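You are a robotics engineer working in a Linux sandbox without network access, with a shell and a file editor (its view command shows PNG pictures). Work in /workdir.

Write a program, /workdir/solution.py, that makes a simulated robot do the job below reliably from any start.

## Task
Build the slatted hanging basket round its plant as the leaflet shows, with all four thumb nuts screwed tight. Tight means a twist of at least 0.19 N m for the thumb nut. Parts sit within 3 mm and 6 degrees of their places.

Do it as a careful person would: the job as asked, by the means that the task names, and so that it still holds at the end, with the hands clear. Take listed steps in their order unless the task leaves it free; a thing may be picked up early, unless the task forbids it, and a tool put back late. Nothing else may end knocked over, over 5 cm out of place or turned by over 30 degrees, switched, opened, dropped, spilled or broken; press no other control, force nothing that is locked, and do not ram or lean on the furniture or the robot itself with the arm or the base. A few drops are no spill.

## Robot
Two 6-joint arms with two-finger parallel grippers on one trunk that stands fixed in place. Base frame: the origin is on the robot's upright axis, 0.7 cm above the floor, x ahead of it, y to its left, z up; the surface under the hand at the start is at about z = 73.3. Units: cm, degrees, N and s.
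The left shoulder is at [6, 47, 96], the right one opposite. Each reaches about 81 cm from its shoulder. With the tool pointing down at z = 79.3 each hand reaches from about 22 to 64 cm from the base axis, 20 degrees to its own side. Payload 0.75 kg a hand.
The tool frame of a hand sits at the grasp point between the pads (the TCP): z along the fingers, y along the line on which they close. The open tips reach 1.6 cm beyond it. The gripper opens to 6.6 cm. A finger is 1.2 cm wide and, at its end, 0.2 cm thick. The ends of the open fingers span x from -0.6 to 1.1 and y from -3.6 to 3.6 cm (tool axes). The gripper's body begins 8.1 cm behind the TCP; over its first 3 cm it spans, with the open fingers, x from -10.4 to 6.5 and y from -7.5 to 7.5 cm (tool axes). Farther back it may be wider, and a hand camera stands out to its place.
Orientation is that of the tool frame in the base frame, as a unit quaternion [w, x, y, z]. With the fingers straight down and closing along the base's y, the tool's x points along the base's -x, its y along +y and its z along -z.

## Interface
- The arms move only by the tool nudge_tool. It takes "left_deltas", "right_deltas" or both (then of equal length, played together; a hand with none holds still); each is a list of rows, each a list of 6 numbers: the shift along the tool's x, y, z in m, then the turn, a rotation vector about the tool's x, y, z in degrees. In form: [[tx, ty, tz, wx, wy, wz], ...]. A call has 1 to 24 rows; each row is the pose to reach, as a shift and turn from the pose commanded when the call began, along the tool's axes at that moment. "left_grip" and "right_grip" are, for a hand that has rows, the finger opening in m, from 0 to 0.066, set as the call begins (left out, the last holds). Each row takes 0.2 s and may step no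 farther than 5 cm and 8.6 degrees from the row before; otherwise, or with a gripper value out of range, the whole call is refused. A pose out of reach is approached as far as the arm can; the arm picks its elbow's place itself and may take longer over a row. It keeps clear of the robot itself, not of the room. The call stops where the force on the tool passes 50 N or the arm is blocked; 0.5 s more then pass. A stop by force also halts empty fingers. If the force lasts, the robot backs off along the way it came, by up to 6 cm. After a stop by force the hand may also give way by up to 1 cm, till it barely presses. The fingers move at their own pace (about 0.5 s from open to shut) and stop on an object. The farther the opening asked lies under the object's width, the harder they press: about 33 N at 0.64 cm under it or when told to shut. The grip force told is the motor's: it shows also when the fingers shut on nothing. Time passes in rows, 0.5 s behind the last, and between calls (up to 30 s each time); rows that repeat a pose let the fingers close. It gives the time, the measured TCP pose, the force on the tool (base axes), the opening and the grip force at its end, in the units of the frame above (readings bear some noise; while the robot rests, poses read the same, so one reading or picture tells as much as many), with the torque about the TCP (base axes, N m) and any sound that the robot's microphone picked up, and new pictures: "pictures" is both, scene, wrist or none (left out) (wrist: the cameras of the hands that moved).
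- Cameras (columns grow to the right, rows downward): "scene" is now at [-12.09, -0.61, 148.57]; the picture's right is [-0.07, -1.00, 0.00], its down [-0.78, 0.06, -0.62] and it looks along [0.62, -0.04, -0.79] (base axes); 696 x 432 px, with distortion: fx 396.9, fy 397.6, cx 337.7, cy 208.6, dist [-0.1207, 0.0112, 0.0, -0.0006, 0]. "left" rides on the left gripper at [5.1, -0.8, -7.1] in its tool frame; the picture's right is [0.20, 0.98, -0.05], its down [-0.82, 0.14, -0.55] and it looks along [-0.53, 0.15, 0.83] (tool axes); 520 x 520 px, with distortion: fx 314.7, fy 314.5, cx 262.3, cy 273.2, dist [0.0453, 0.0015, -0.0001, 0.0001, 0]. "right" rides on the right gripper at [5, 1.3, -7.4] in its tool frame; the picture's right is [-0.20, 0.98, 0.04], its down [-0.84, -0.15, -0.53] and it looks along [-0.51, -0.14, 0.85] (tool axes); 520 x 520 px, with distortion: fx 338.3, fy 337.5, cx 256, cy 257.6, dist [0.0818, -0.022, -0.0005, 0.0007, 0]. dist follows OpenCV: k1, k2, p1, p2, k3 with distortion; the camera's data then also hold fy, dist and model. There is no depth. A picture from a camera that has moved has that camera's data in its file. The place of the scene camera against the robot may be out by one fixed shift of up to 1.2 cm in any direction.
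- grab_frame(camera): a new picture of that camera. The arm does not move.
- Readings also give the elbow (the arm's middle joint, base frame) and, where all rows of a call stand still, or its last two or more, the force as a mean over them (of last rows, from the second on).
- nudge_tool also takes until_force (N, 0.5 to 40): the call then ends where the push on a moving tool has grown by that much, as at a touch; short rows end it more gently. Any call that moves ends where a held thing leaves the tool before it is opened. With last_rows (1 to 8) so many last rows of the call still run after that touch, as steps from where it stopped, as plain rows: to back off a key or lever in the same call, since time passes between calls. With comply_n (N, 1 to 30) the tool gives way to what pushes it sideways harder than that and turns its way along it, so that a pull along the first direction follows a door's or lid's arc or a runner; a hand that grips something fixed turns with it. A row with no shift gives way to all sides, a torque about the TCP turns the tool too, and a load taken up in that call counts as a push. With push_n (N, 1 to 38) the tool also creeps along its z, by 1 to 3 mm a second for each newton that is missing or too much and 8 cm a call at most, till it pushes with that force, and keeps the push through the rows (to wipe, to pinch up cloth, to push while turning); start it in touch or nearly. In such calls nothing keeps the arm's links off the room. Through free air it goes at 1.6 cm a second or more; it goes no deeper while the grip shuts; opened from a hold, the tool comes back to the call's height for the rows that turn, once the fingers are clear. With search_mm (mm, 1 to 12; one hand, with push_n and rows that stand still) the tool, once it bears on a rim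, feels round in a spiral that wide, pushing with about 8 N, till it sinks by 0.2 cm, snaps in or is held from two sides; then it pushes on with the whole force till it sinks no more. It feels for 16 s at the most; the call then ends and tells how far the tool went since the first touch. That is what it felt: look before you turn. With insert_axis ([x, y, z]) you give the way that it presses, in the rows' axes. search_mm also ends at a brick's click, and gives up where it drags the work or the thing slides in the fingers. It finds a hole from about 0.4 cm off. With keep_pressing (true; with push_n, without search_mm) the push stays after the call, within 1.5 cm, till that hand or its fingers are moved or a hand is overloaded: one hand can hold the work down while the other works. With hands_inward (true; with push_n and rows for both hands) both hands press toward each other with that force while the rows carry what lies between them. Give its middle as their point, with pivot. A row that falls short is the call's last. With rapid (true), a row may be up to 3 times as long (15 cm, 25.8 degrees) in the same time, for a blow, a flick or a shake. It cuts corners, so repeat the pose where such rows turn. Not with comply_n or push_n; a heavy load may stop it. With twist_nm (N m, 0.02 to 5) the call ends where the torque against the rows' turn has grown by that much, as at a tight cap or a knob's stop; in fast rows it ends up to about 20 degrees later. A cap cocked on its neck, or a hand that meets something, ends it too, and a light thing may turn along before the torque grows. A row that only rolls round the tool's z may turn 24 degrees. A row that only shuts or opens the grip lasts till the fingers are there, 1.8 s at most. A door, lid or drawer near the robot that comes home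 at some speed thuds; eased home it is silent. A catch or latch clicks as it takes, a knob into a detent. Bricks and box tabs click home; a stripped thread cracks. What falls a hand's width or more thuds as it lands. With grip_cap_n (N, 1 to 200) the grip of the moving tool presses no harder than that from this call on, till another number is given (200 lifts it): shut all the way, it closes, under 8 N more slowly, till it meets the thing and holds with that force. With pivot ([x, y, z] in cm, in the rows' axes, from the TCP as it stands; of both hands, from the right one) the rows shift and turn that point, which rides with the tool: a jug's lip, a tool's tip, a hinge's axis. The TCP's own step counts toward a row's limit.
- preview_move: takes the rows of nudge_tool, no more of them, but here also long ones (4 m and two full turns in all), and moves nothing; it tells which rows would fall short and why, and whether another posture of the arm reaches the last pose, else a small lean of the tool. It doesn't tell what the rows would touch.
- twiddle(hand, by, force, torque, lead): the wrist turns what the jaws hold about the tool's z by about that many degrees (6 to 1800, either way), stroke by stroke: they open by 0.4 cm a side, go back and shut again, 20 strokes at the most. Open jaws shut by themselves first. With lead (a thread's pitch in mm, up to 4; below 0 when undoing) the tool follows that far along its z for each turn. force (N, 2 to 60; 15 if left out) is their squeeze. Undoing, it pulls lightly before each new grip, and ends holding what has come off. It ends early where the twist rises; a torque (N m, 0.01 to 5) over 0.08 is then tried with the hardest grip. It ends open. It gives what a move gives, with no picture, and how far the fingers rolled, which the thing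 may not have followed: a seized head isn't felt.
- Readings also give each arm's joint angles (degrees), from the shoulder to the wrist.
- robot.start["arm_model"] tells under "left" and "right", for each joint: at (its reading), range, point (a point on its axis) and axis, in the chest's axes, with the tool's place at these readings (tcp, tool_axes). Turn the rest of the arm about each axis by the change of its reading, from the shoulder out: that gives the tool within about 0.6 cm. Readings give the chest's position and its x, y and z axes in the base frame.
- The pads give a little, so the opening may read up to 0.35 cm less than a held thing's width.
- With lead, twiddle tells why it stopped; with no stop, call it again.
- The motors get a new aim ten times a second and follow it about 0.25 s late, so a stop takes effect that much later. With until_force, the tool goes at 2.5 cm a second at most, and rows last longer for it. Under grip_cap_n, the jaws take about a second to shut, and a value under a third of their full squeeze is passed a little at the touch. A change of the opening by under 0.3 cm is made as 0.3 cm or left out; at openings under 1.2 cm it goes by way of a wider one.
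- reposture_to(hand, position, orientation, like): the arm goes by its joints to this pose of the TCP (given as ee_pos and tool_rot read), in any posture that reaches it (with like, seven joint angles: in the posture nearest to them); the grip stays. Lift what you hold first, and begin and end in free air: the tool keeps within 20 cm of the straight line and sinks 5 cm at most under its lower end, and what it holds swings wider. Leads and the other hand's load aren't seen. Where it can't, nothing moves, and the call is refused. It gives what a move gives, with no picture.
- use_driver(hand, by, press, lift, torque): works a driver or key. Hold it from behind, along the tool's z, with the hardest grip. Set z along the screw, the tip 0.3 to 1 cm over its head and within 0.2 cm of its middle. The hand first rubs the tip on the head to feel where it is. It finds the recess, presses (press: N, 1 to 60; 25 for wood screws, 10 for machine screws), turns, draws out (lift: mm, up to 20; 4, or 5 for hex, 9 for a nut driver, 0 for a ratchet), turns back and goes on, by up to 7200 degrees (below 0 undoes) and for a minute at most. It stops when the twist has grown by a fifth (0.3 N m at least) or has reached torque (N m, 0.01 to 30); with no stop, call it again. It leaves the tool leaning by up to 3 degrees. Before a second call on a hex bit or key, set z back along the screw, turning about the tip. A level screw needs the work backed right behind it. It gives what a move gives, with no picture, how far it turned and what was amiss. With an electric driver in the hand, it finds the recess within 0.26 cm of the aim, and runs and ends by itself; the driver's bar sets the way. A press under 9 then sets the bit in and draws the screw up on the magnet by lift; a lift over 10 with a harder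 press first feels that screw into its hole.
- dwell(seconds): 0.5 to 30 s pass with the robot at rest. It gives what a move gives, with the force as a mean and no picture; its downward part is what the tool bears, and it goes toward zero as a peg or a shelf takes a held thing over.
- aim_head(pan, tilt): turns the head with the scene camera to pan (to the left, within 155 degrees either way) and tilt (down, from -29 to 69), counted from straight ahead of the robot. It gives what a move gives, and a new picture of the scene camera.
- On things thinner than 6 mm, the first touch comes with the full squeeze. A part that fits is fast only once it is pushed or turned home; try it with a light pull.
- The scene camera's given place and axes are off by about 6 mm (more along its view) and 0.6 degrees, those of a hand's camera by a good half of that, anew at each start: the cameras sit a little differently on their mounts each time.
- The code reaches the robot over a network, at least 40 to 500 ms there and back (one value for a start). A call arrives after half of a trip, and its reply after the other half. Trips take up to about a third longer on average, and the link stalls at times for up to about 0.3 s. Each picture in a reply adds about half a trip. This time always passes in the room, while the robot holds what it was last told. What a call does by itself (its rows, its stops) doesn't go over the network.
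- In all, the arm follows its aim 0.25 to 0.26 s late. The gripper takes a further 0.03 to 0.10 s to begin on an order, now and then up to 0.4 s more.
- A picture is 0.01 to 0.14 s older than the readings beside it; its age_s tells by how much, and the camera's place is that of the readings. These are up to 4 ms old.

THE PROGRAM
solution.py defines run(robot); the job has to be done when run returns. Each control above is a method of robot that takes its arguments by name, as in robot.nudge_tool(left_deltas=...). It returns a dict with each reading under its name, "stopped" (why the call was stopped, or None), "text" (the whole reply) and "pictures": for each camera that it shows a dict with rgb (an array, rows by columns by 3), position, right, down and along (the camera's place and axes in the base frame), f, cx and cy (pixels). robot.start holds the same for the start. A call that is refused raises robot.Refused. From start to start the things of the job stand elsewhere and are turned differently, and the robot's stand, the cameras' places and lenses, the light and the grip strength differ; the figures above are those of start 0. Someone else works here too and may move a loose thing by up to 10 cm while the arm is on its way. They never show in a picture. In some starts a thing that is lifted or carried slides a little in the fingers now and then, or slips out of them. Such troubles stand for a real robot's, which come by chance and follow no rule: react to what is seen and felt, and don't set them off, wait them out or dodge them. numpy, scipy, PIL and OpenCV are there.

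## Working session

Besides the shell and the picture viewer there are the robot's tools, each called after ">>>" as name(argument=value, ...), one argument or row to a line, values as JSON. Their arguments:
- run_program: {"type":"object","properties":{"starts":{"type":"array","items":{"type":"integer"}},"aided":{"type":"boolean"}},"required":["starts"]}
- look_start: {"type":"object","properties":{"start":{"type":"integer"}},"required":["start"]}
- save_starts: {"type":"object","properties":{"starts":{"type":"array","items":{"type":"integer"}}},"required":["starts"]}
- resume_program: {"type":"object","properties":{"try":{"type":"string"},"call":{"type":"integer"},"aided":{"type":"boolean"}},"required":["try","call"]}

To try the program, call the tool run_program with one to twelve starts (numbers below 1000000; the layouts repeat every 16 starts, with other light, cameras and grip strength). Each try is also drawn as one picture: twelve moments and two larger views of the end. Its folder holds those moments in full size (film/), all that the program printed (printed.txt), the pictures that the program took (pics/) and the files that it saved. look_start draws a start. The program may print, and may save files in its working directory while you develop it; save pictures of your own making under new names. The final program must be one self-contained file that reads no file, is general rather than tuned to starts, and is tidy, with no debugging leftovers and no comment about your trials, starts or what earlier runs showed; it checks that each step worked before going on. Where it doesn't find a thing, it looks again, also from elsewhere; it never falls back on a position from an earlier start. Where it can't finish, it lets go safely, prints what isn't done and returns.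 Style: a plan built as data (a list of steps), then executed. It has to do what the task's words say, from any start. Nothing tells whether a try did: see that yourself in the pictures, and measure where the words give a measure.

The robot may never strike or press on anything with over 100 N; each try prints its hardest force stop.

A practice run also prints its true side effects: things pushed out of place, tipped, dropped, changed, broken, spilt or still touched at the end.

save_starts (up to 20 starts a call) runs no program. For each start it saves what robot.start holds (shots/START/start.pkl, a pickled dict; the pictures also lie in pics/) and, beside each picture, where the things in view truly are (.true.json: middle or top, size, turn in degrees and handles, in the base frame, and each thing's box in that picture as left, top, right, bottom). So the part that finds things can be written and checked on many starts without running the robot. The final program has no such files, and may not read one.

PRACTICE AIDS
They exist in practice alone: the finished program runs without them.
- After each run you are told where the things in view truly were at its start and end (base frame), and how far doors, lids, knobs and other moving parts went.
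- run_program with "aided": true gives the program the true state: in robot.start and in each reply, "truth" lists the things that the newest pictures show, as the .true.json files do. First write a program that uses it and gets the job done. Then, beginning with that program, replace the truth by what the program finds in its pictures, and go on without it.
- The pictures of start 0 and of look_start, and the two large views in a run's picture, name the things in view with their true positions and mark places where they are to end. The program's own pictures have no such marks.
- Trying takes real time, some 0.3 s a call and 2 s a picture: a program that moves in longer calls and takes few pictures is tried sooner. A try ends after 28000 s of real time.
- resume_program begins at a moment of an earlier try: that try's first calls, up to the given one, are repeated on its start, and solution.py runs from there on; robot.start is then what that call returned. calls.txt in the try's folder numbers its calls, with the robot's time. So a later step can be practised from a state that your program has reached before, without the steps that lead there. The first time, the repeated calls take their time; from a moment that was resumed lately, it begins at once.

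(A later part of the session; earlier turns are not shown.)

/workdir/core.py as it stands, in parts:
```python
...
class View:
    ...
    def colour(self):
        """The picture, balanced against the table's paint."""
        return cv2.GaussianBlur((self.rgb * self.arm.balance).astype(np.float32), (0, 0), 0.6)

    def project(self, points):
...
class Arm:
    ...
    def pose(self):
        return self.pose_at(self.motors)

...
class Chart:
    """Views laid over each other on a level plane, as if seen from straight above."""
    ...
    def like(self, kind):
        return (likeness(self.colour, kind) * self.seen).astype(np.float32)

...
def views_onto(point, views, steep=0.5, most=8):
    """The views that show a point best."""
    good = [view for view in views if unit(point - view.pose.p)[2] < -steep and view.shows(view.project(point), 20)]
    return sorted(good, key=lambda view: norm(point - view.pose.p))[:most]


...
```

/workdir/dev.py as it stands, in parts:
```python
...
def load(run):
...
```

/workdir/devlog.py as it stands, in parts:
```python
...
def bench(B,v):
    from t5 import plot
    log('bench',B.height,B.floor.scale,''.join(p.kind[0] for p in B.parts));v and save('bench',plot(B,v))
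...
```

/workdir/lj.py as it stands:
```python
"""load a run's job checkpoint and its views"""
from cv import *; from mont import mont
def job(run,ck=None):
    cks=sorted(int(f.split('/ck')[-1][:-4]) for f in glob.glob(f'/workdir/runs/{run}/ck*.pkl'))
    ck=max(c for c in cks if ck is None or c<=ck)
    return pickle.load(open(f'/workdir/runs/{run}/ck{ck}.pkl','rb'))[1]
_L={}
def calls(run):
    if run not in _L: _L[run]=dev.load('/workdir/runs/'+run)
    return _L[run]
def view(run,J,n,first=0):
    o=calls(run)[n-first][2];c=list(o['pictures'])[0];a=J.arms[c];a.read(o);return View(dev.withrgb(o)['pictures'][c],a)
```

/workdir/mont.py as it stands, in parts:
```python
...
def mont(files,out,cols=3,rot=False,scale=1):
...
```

View /workdir/tmp/m.jpg

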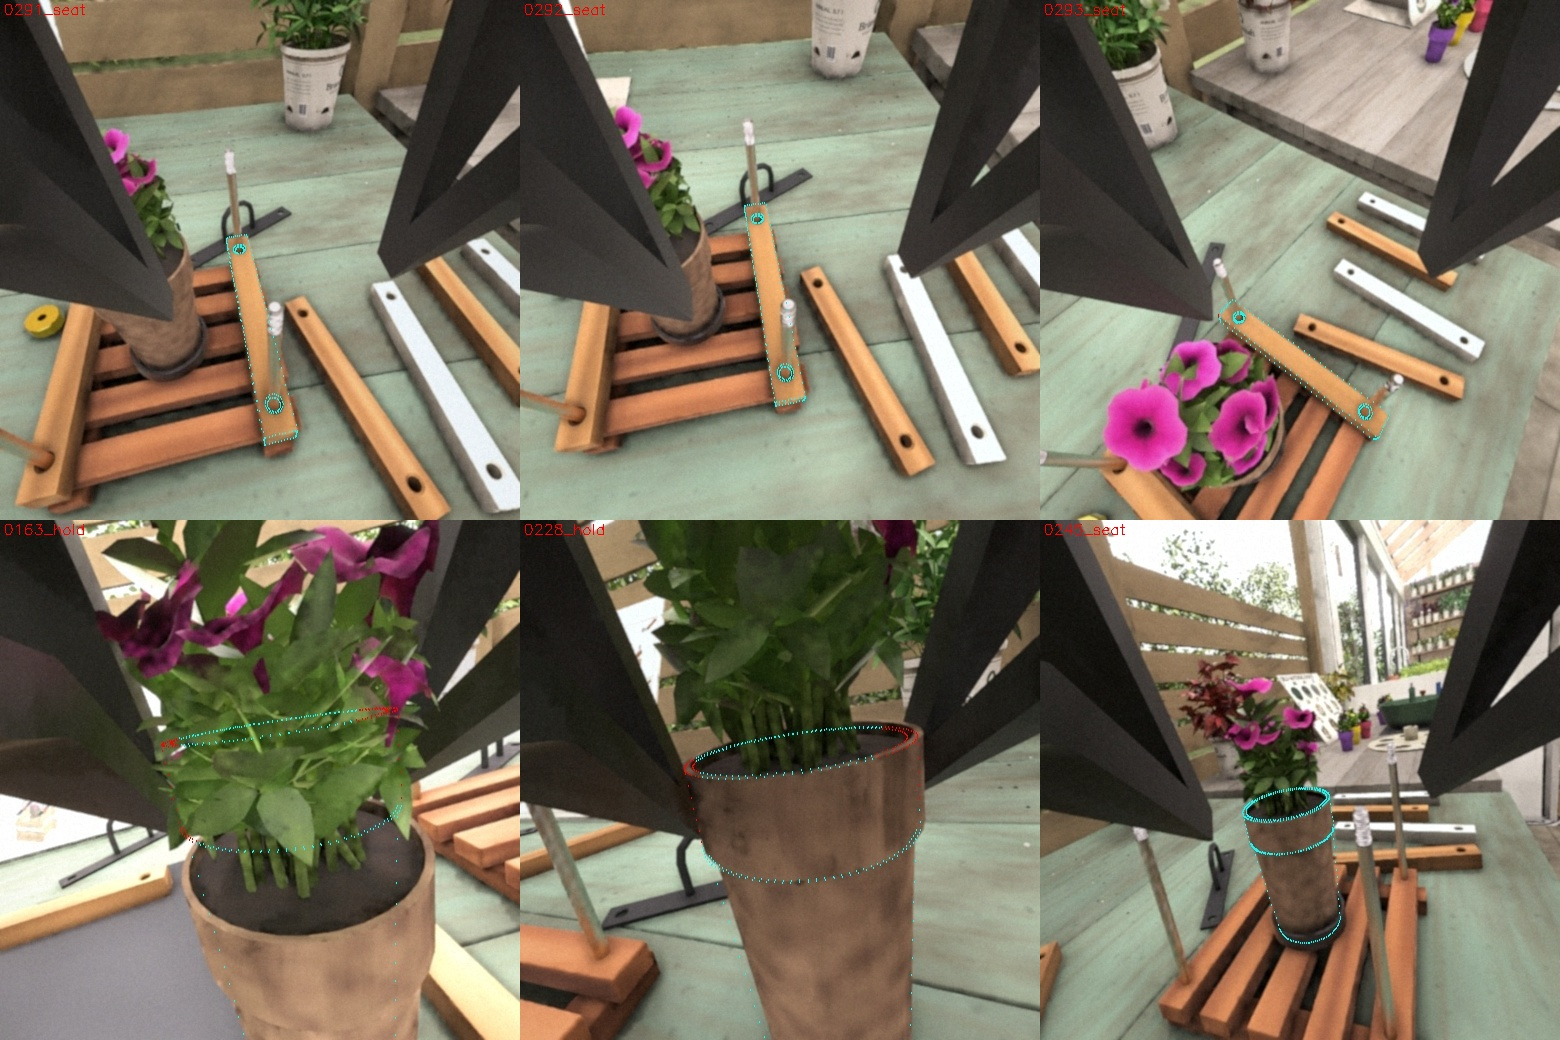

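```bash
cd /workdir && cat t51.py; python t51.py 2>&1 | tail -40 | cut -c1-200; grep -l levelled runs/0*/log.txt; grep -h "hangs" runs/0[23]*/log.txt | grep share | cut -c1-100 | head -20
```

```text
from lj import *
import re,lj
for d in sorted(glob.glob('runs/03[04-9]*')+glob.glob('runs/04*')):
    run=d[5:]
    if not os.path.exists(d+'/log.txt'): continue
    L=open(d+'/log.txt').read().split('\n')
    for i,l in enumerate(L):
        if 'left the tool' in l or 'slipped out' in l or 'slid in' in l or "don't hold" in l:
            n=int(l[1:l.index(']')]);C=calls(run)
            if n>=len(C): continue
            s='right' if 'right_deltas' in C[n][1] else 'left'
            t=next((x for x in L[i::-1] if 'TAKE' in x or 'MOVE' in x),'')
            g=max(k for k in range(n+1) if C[k][1].get(s+'_grip')==0)
            try: B=job(run,n).bench
            except Exception as e: continue
            p=np.array(C[n][2][s+'_ee_pos'])
            print(run,n,' '.join(t.split()[1:4])[:18],l.split('Setback')[1][-42:-2] if 'left the' not in l else 'left','| height %.0f from basket %.0f from pick %.0f'%(p[2]-B.height,np.abs(B.floor.pose.inverse(p)[:2]).max(),norm(p[:2]-C[g][2][s+'_ee_pos'][:2])))
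    lj._L.clear()
030_start102 104 TAKE brown [ ('a brown slat has slid in the fingers | height 17 from basket 5 from pick 33
030_start80 88 MOVE left brown left | height 13 from basket 1 from pick 1
030_start80 869 MOVE left nut left | height 11 from basket 21 from pick 37
030_start80 930 MOVE left nut  fingers don't hold a nut as they should | height 4 from basket 23 from pick 4
030_start80 932 MOVE left nut  fingers don't hold a nut as they should | height 4 from basket 23 from pick 4
030_start80 934 MOVE left nut  fingers don't hold a nut as they should | height 4 from basket 23 from pick 3
030_start80 936 MOVE left nut  fingers don't hold a nut as they should | height 4 from basket 23 from pick 4
030_start80 938 MOVE left nut  fingers don't hold a nut as they should | height 4 from basket 23 from pick 3
030_start80 940 MOVE left nut  fingers don't hold a nut as they should | height 4 from basket 23 from pick 4
030_start80 942 MOVE left nut  fingers don't hold a nut as they should | height 4 from basket 23 from pick 4
030_start80 944 MOVE left nut  fingers don't hold a nut as they should | height 4 from basket 23 from pick 3
030_start82 476 TAKE brown [30.78 left | height 5 from basket 13 from pick 0
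030_start85 790 TAKE nut [ left | height 5 from basket 24 from pick 1
034_start117 275 TAKE white [ left | height 4 from basket 46 from pick 0
034_start120 694 TAKE nut [ left | height 14 from basket 4 from pick 0
034_start120 733 TAKE nut [ left | height 14 from basket 3 from pick 1
034_start121 700 TAKE nut [ left | height 16 from basket 6 from pick 1
034_start121 749 TAKE nut [ left | height 16 from basket 5 from pick 1
034_start122 256 TAKE white [51.85 left | height 22 from basket 10 from pick 12
034_start125 744 TAKE nut [ left | height 15 from basket 7 from pick 1
034_start131 710 TAKE nut [ left | height 15 from basket 5 from pick 0
034_start131 761 TAKE nut [ left | height 15 from basket 6 from pick 1
036_start144 537 TAKE brown [29.03 left | height 15 from basket 18 from pick 0
036_start144 703 TAKE brown [32.4 left | height 17 from basket 9 from pick 8
036_start146 528 TAKE brown [30.67 left | height 4 from basket 14 from pick 0
036_start155 395 MOVE left brown left | height 4 from basket 57 from pick 0
036_start155 1007 MOVE left nut left | height 9 from basket 59 from pick 0
036_start85 252 MOVE right brown left | height 9 from basket 24 from pick 5
037_start150 100 TAKE brown [ left | height 13 from basket 35 from pick 0
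037_start150 370 TAKE white [ left | height 19 from basket 35 from pick 0
037_start162 54 MOVE left brown left | height 4 from basket 33 from pick 34
037_start162 235 TAKE brown [38.05 left | height 18 from basket 13 from pick 3
037_start167 110 MOVE right white left | height 6 from basket 12 from pick 12
037_start169 268 TAKE brown [ left | height 15 from basket 36 from pick 0
037_start173 607 TAKE nut [ left | height 5 from basket 53 from pick 0
038_start187 90 MOVE right white left | height 18 from basket 1 from pick 0
038_start187 163 TAKE plant [ ('the plant has slid in the fingers | height 12 from basket 18 from pick 0
038_start187 167 TAKE plant [ left | height 12 from basket 16 from pick 37
038_start190 55 MOVE right nut left | height 10 from basket 12 from pick 6
runs/032_start99/log.txt
runs/034_start131/log.txt
runs/034_start85/log.txt
runs/037_start131/log.txt
[220] hangs brown share 0.72 [0.08 0.07 1.36] [-0.07 -4.39  0.03]
[403] hangs brown share 0.9 [-0.07 -0.07  2.56] [-0.45  4.65  0.12]
[120] hangs brown share 0.87 [-0.03 -0.    0.59] [0.04 3.36 0.04]
[364] hangs white share 0.9 [-0.01  0.06  4.03] [-0.12 -4.34  0.14]
[384] hangs brown share 0.91 [-0.06 -0.05  2.43] [-0.32  4.52  0.04]
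[293] hangs brown share 0.87 [ 0.06 -0.02  0.69] [-0.04 -3.28 -0.24]
[338] hangs brown share 0.9 [ 0.06 -0.05  0.58] [ 0.17 -4.47 -0.16]
[383] hangs brown share 0.89 [ 0.06 -0.04  0.72] [ 0.02 -3.24 -0.19]
[428] hangs brown share 0.9 [ 0.07 -0.03  0.64] [ 0.15 -4.42 -0.08]
[473] hangs brown share 0.89 [ 0.06 -0.02  0.62] [ 0.23 -4.52 -0.06]
```

```bash
cd /workdir && cat t41.py | head -20; cat > t60.py <<'E'
from lj import *
import t5
def after(run,n):
    """job after the recovery that ended at call n, with that look-round's views"""
    J=pickle.load(open(f'/workdir/runs/{run}/rc{n}.pkl','rb'));C=calls(run)
    ks=[k for k in range(n-48,n+1) if C[k][2]['pictures']][-38:]
    return J,[view(run,J,k) for k in ks]
def crops(V,p,most=6,r=90,steep=.4):
    out=[]
    for v in views_onto(np.array(p),V,steep,most):
        u=v.project(np.array(p)).round().astype(int);im=np.pad(v.rgb[...,::-1],((r,r),(r,r),(0,0)))
        out.append(im[u[1]:u[1]+2*r,u[0]:u[0]+2*r][::-1,::-1])
    return out+[0*out[0]]*(most-len(out))
if __name__=='__main__':
    o=[]
    for run,n,p in (('038_start177',835,(53,-38.3,74.5)),('038_start185',768,(50.6,-4.7,76)),('038_start186',308,None),('038_start178',204,None)):
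        J,V=after(run,n)
        if p is None: p=J.bench.floor.pose.p
        o+=crops(V,p,r=130)
    mont(o,'tmp/m.jpg',6)
E
python t60.py
```

```text
from lj import *
import sys
def survey_views(run):
    cks=sorted(int(f.split('/ck')[-1][:-4]) for f in glob.glob(f'/workdir/runs/{run}/ck*.pkl'))
    J=job(run,cks[0]);C=calls(run)
    V=[view(run,J,n) for n in range(1,cks[0]+1) if C[n][2].get('pictures')]
    return J,V
if __name__=='__main__':
  for run in sys.argv[1:]:
    J,V=survey_views(run);B=J.bench
    ch=B.chart(V,1.3,[p for p in B.parts if p.kind=='plant'])
    pickle.dump((B,ch),open(f'cache/ch_{run}.pkl','wb'))
    print(run,len(V),''.join(p.kind[0] for p in B.parts))
```

View /workdir/tmp/m.jpg

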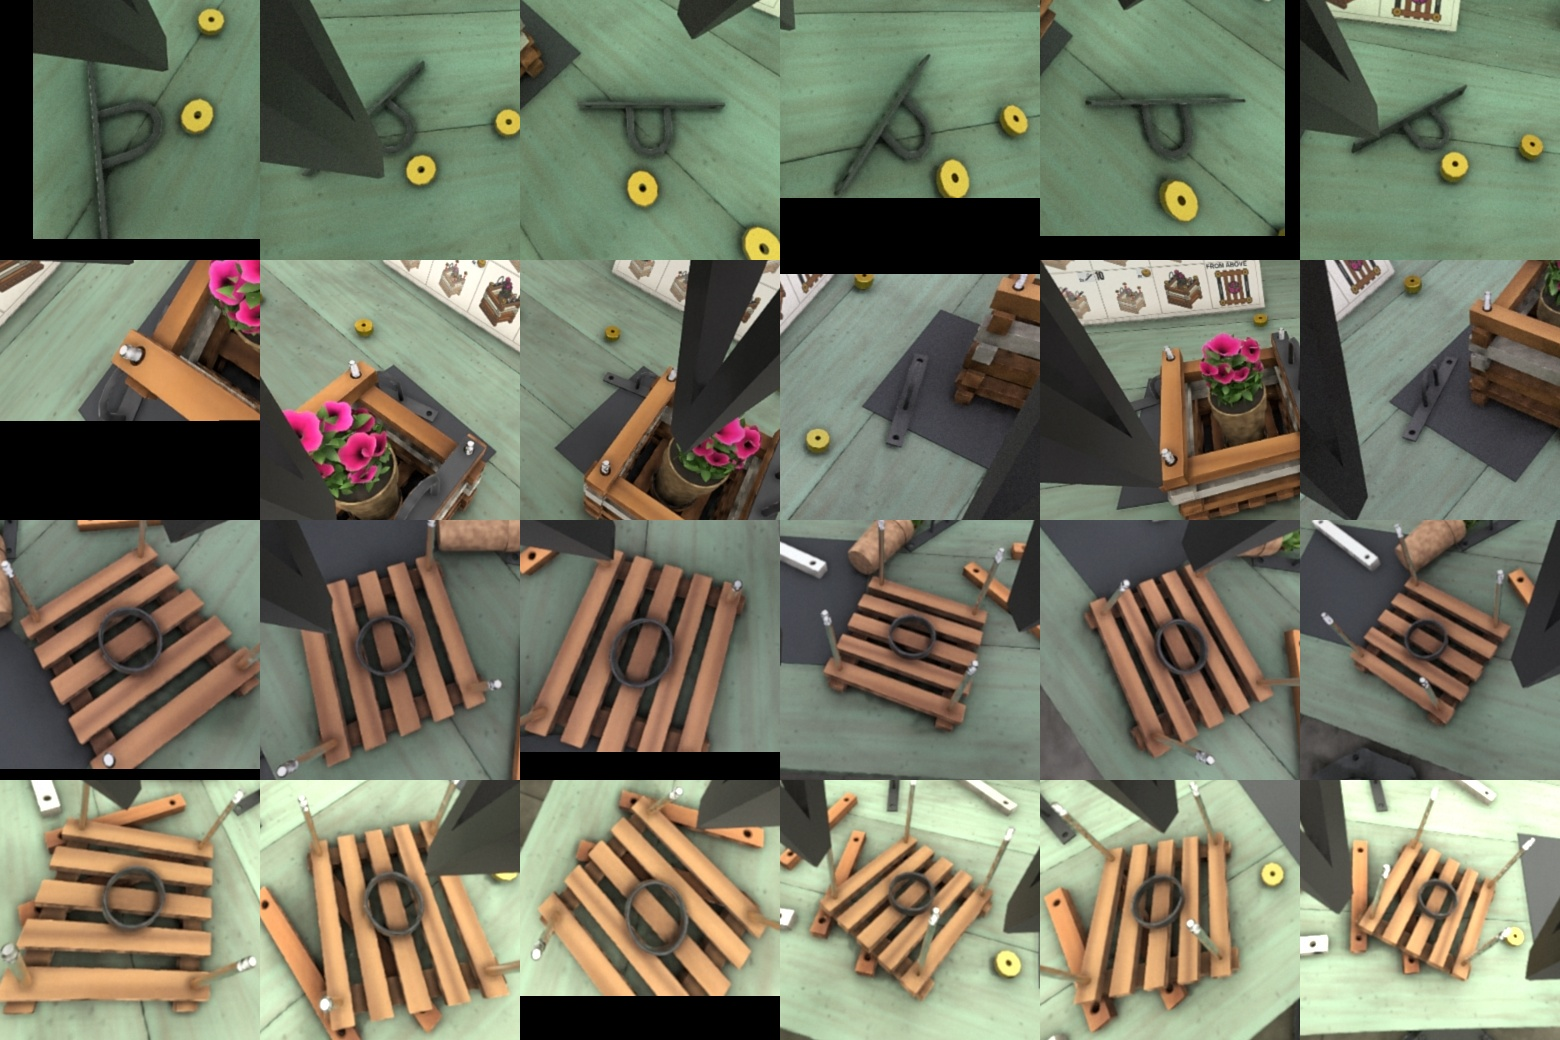

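```bash
cd /workdir && cp -r src src_038 && cat > t61.py <<'E'
from t60 import *
o=[]
for run,n,p in (('038_start177',835,(53,-38.3,74.5)),('038_start177',712,(53,-38.3,74.5)),('038_start185',768,(50.6,-4.7,76)),('038_start186',308,(48,-12,0))):
    J,V=after(run,n);B=J.bench
    pickle.dump((J,V),open(f'cache/af_{run}_{n}.pkl','wb'))
    hid=[q for q in B.parts if q.built]
    for h in (.3,3 if '186' in run else .9):
        c=Chart(V,[p[0],p[1],B.height+h],(19,19),.3,.45,hid)
        o+=[(c.colour[::-1,::-1,::-1]*170).clip(0,255).astype(np.uint8)]
        l=np.stack([c.like(k) for k in ('strap','pot','flower')],-1)
        o+=[(l[::-1,::-1]*255).astype(np.uint8)]
mont(o,'tmp/m.jpg',4,scale=2.4)
E
python t61.py
```

```text
(no output)
```

View /workdir/tmp/m.jpg

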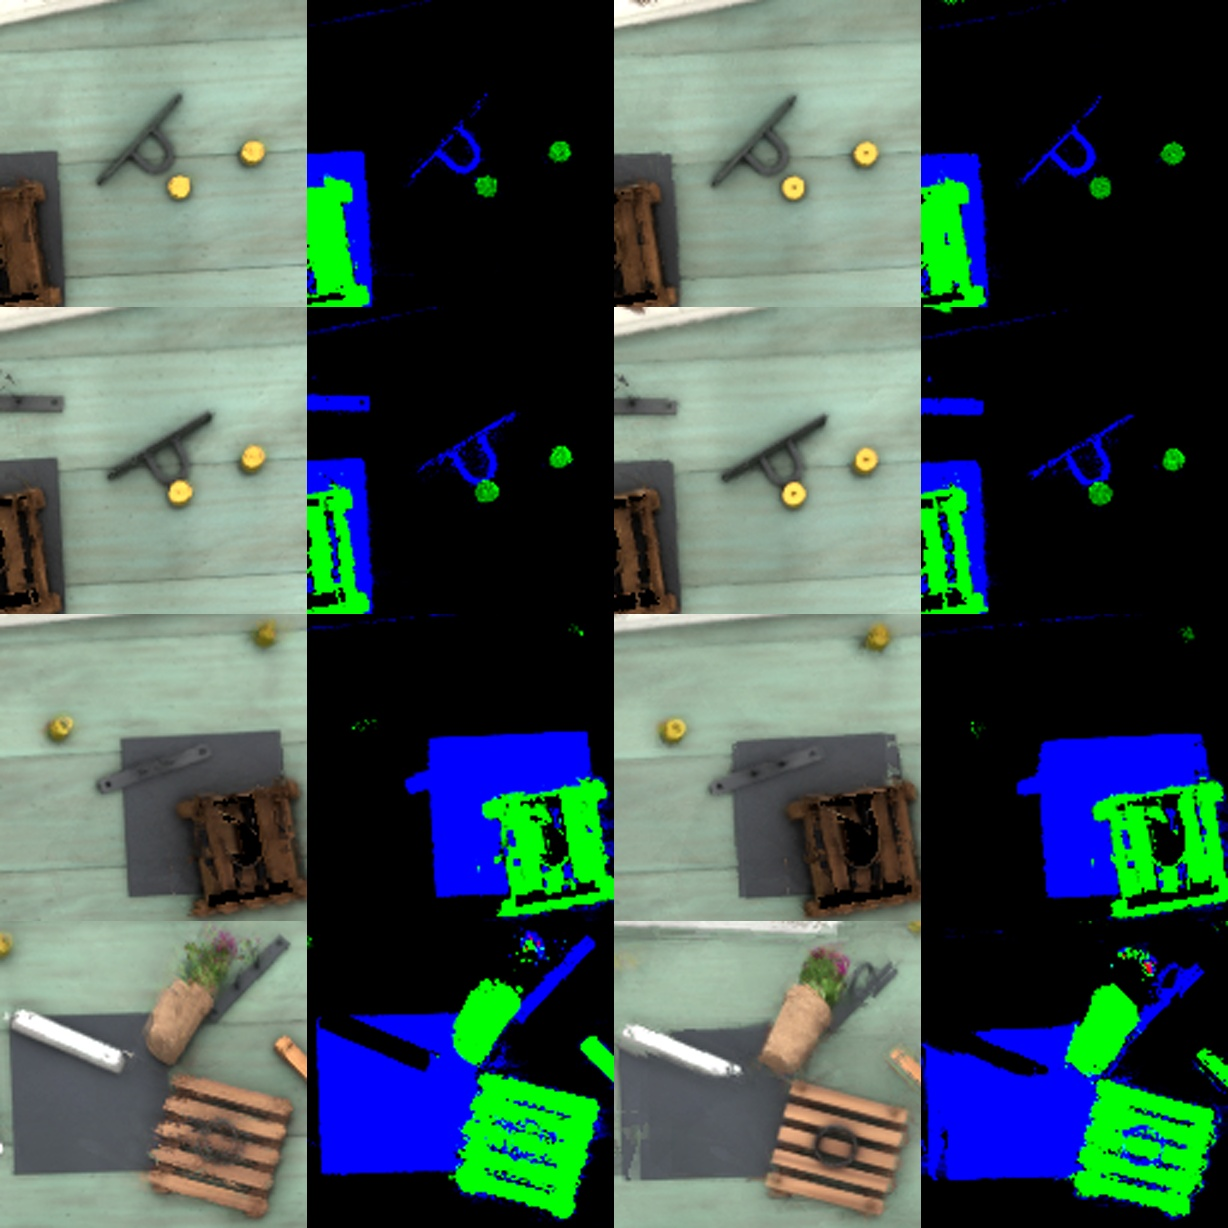

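```bash
cd /workdir && grep -v "^ \|^Trace\|^Stop\|^$\|^During" runs/038_start183/log.txt | cut -c1-200 | sed -n 1,45p
```

```text
[0] === STEP 0 look over the table t 0.0 real 0
[46] bench 74.59 0.95 fpbbbbbbbbwwwwssnnnn
[46] === STEP 1 stand the floor within reach t 118.4 real 184
[46] SITE right [44.05 -2.26 74.75] [ 37.5  -13.    74.59] -15.0
[46] MOVE right plant 0 [31.2  -5.26 74.75] to [ 50.4  -45.4   74.59] 0.0 1.0 1.4
[48] look plant share 0.86 [-0.07 -0.03 -0.12] [ 1.14  1.11 -0.  ] z 74.64
[49] look plant share 0.72 [0.05 0.01 0.07] [-0.92 -0.88  0.  ] z 74.7
[54] at grasp [-0.   -0.02  0.01] [0.2 3.5 0.2]
[55] gap 5.28 5.31
[58] DROPPED plant [ 40.8  -13.38  24.35] floor frame [-11.34   1.71  24.24]
[59] !!! SETBACK Setback('dropped plant')
[105] bench 74.59 0.95 fbbbbbbbbwwwwssnnnn
[105] SITE right [44.23 -1.63 74.75] [ 45.   -32.5   74.59] 0.0
[105] MOVE right brown 0 [ 57.17 -35.1   74.54] to [ 50.4  -50.8   74.59] -60.0 1.0 -0.27
[107] look brown share 0.87 [-0.01 -0.01  0.05] [ 0.12  0.1  -0.06] z 74.59
[108] look brown share 0.89 [ 0.02  0.02 -0.03] [-0.06 -0.1  -0.01] z 74.56
[111] at grasp [-0.07 -0.05 -0.03] [-0.5 -0.6  1.7]
[112] gap 1.57 1.71
[116] lower 0.0 [-0.01  0.01 -0.02] [-4.6 -0.8  1.8]
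[117] lower -0.25 [-0.01  0.01 -0.13] [-3.8 -0.9  5.4]
[118] lower -0.5 [ 0.11  0.06 -0.17] [-4.3  0.   9.7]
[121] MOVE right strap 0 [ 52.26 -25.29  74.45] to [ 46.8  -58.    74.59] -15.0 1.0 0.0
[124] look strap share 0.96 [-0.01  0.01  0.13] [-0.09  0.39 -0.07] z 74.58
[125] look strap share 0.93 [ 0.01 -0.01 -0.06] [-0.02 -0.02  0.02] z 74.52
[127] at grasp [ 0.02 -0.01 -0.01] [ 0.3 -0.3  1.4]
[128] gap 0.24 0.47
[133] lower 0.0 [ 0.1  -0.01  0.  ] [2.2 0.1 1.6]
[134] lower -0.25 [ 0.08  0.02 -0.19] [ 1.2 -0.7  1.4]
[135] lower -0.5 [ 0.1  -0.05 -0.26] [-2.7  0.9  5.1]
[136] lower -0.75 [ 0.29 -0.09 -0.26] [ 1.1 -0.7 12.7]
[142] look floor share 0.94 [-0.05  0.03 -0.01] [-0.02  0.05 -0.13] z 74.74
[143] look floor share 0.94 [-0.02  0.02  0.03] [-0.03 -0.02  0.02] z 74.77
[145] at grasp [ 0.1  -0.01  0.08] [-2.2 -2.4  0.9]
[146] gap 4.87 4.83
[149] !!! SETBACK Setback('the right arm was stopped: stopped in row 7 (right hand): the force on the tool passed its limit at 60 N (the readings are from after the stop); the commanded pose is now th
[151] !!! SETBACK StopIteration()
[152] !!! SETBACK StopIteration()
[153] !!! SETBACK StopIteration()
[154] !!! SETBACK StopIteration()
[155] !!! SETBACK StopIteration()
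[156] !!! SETBACK StopIteration()
[157] !!! SETBACK StopIteration()
[158] !!! SETBACK StopIteration()
```

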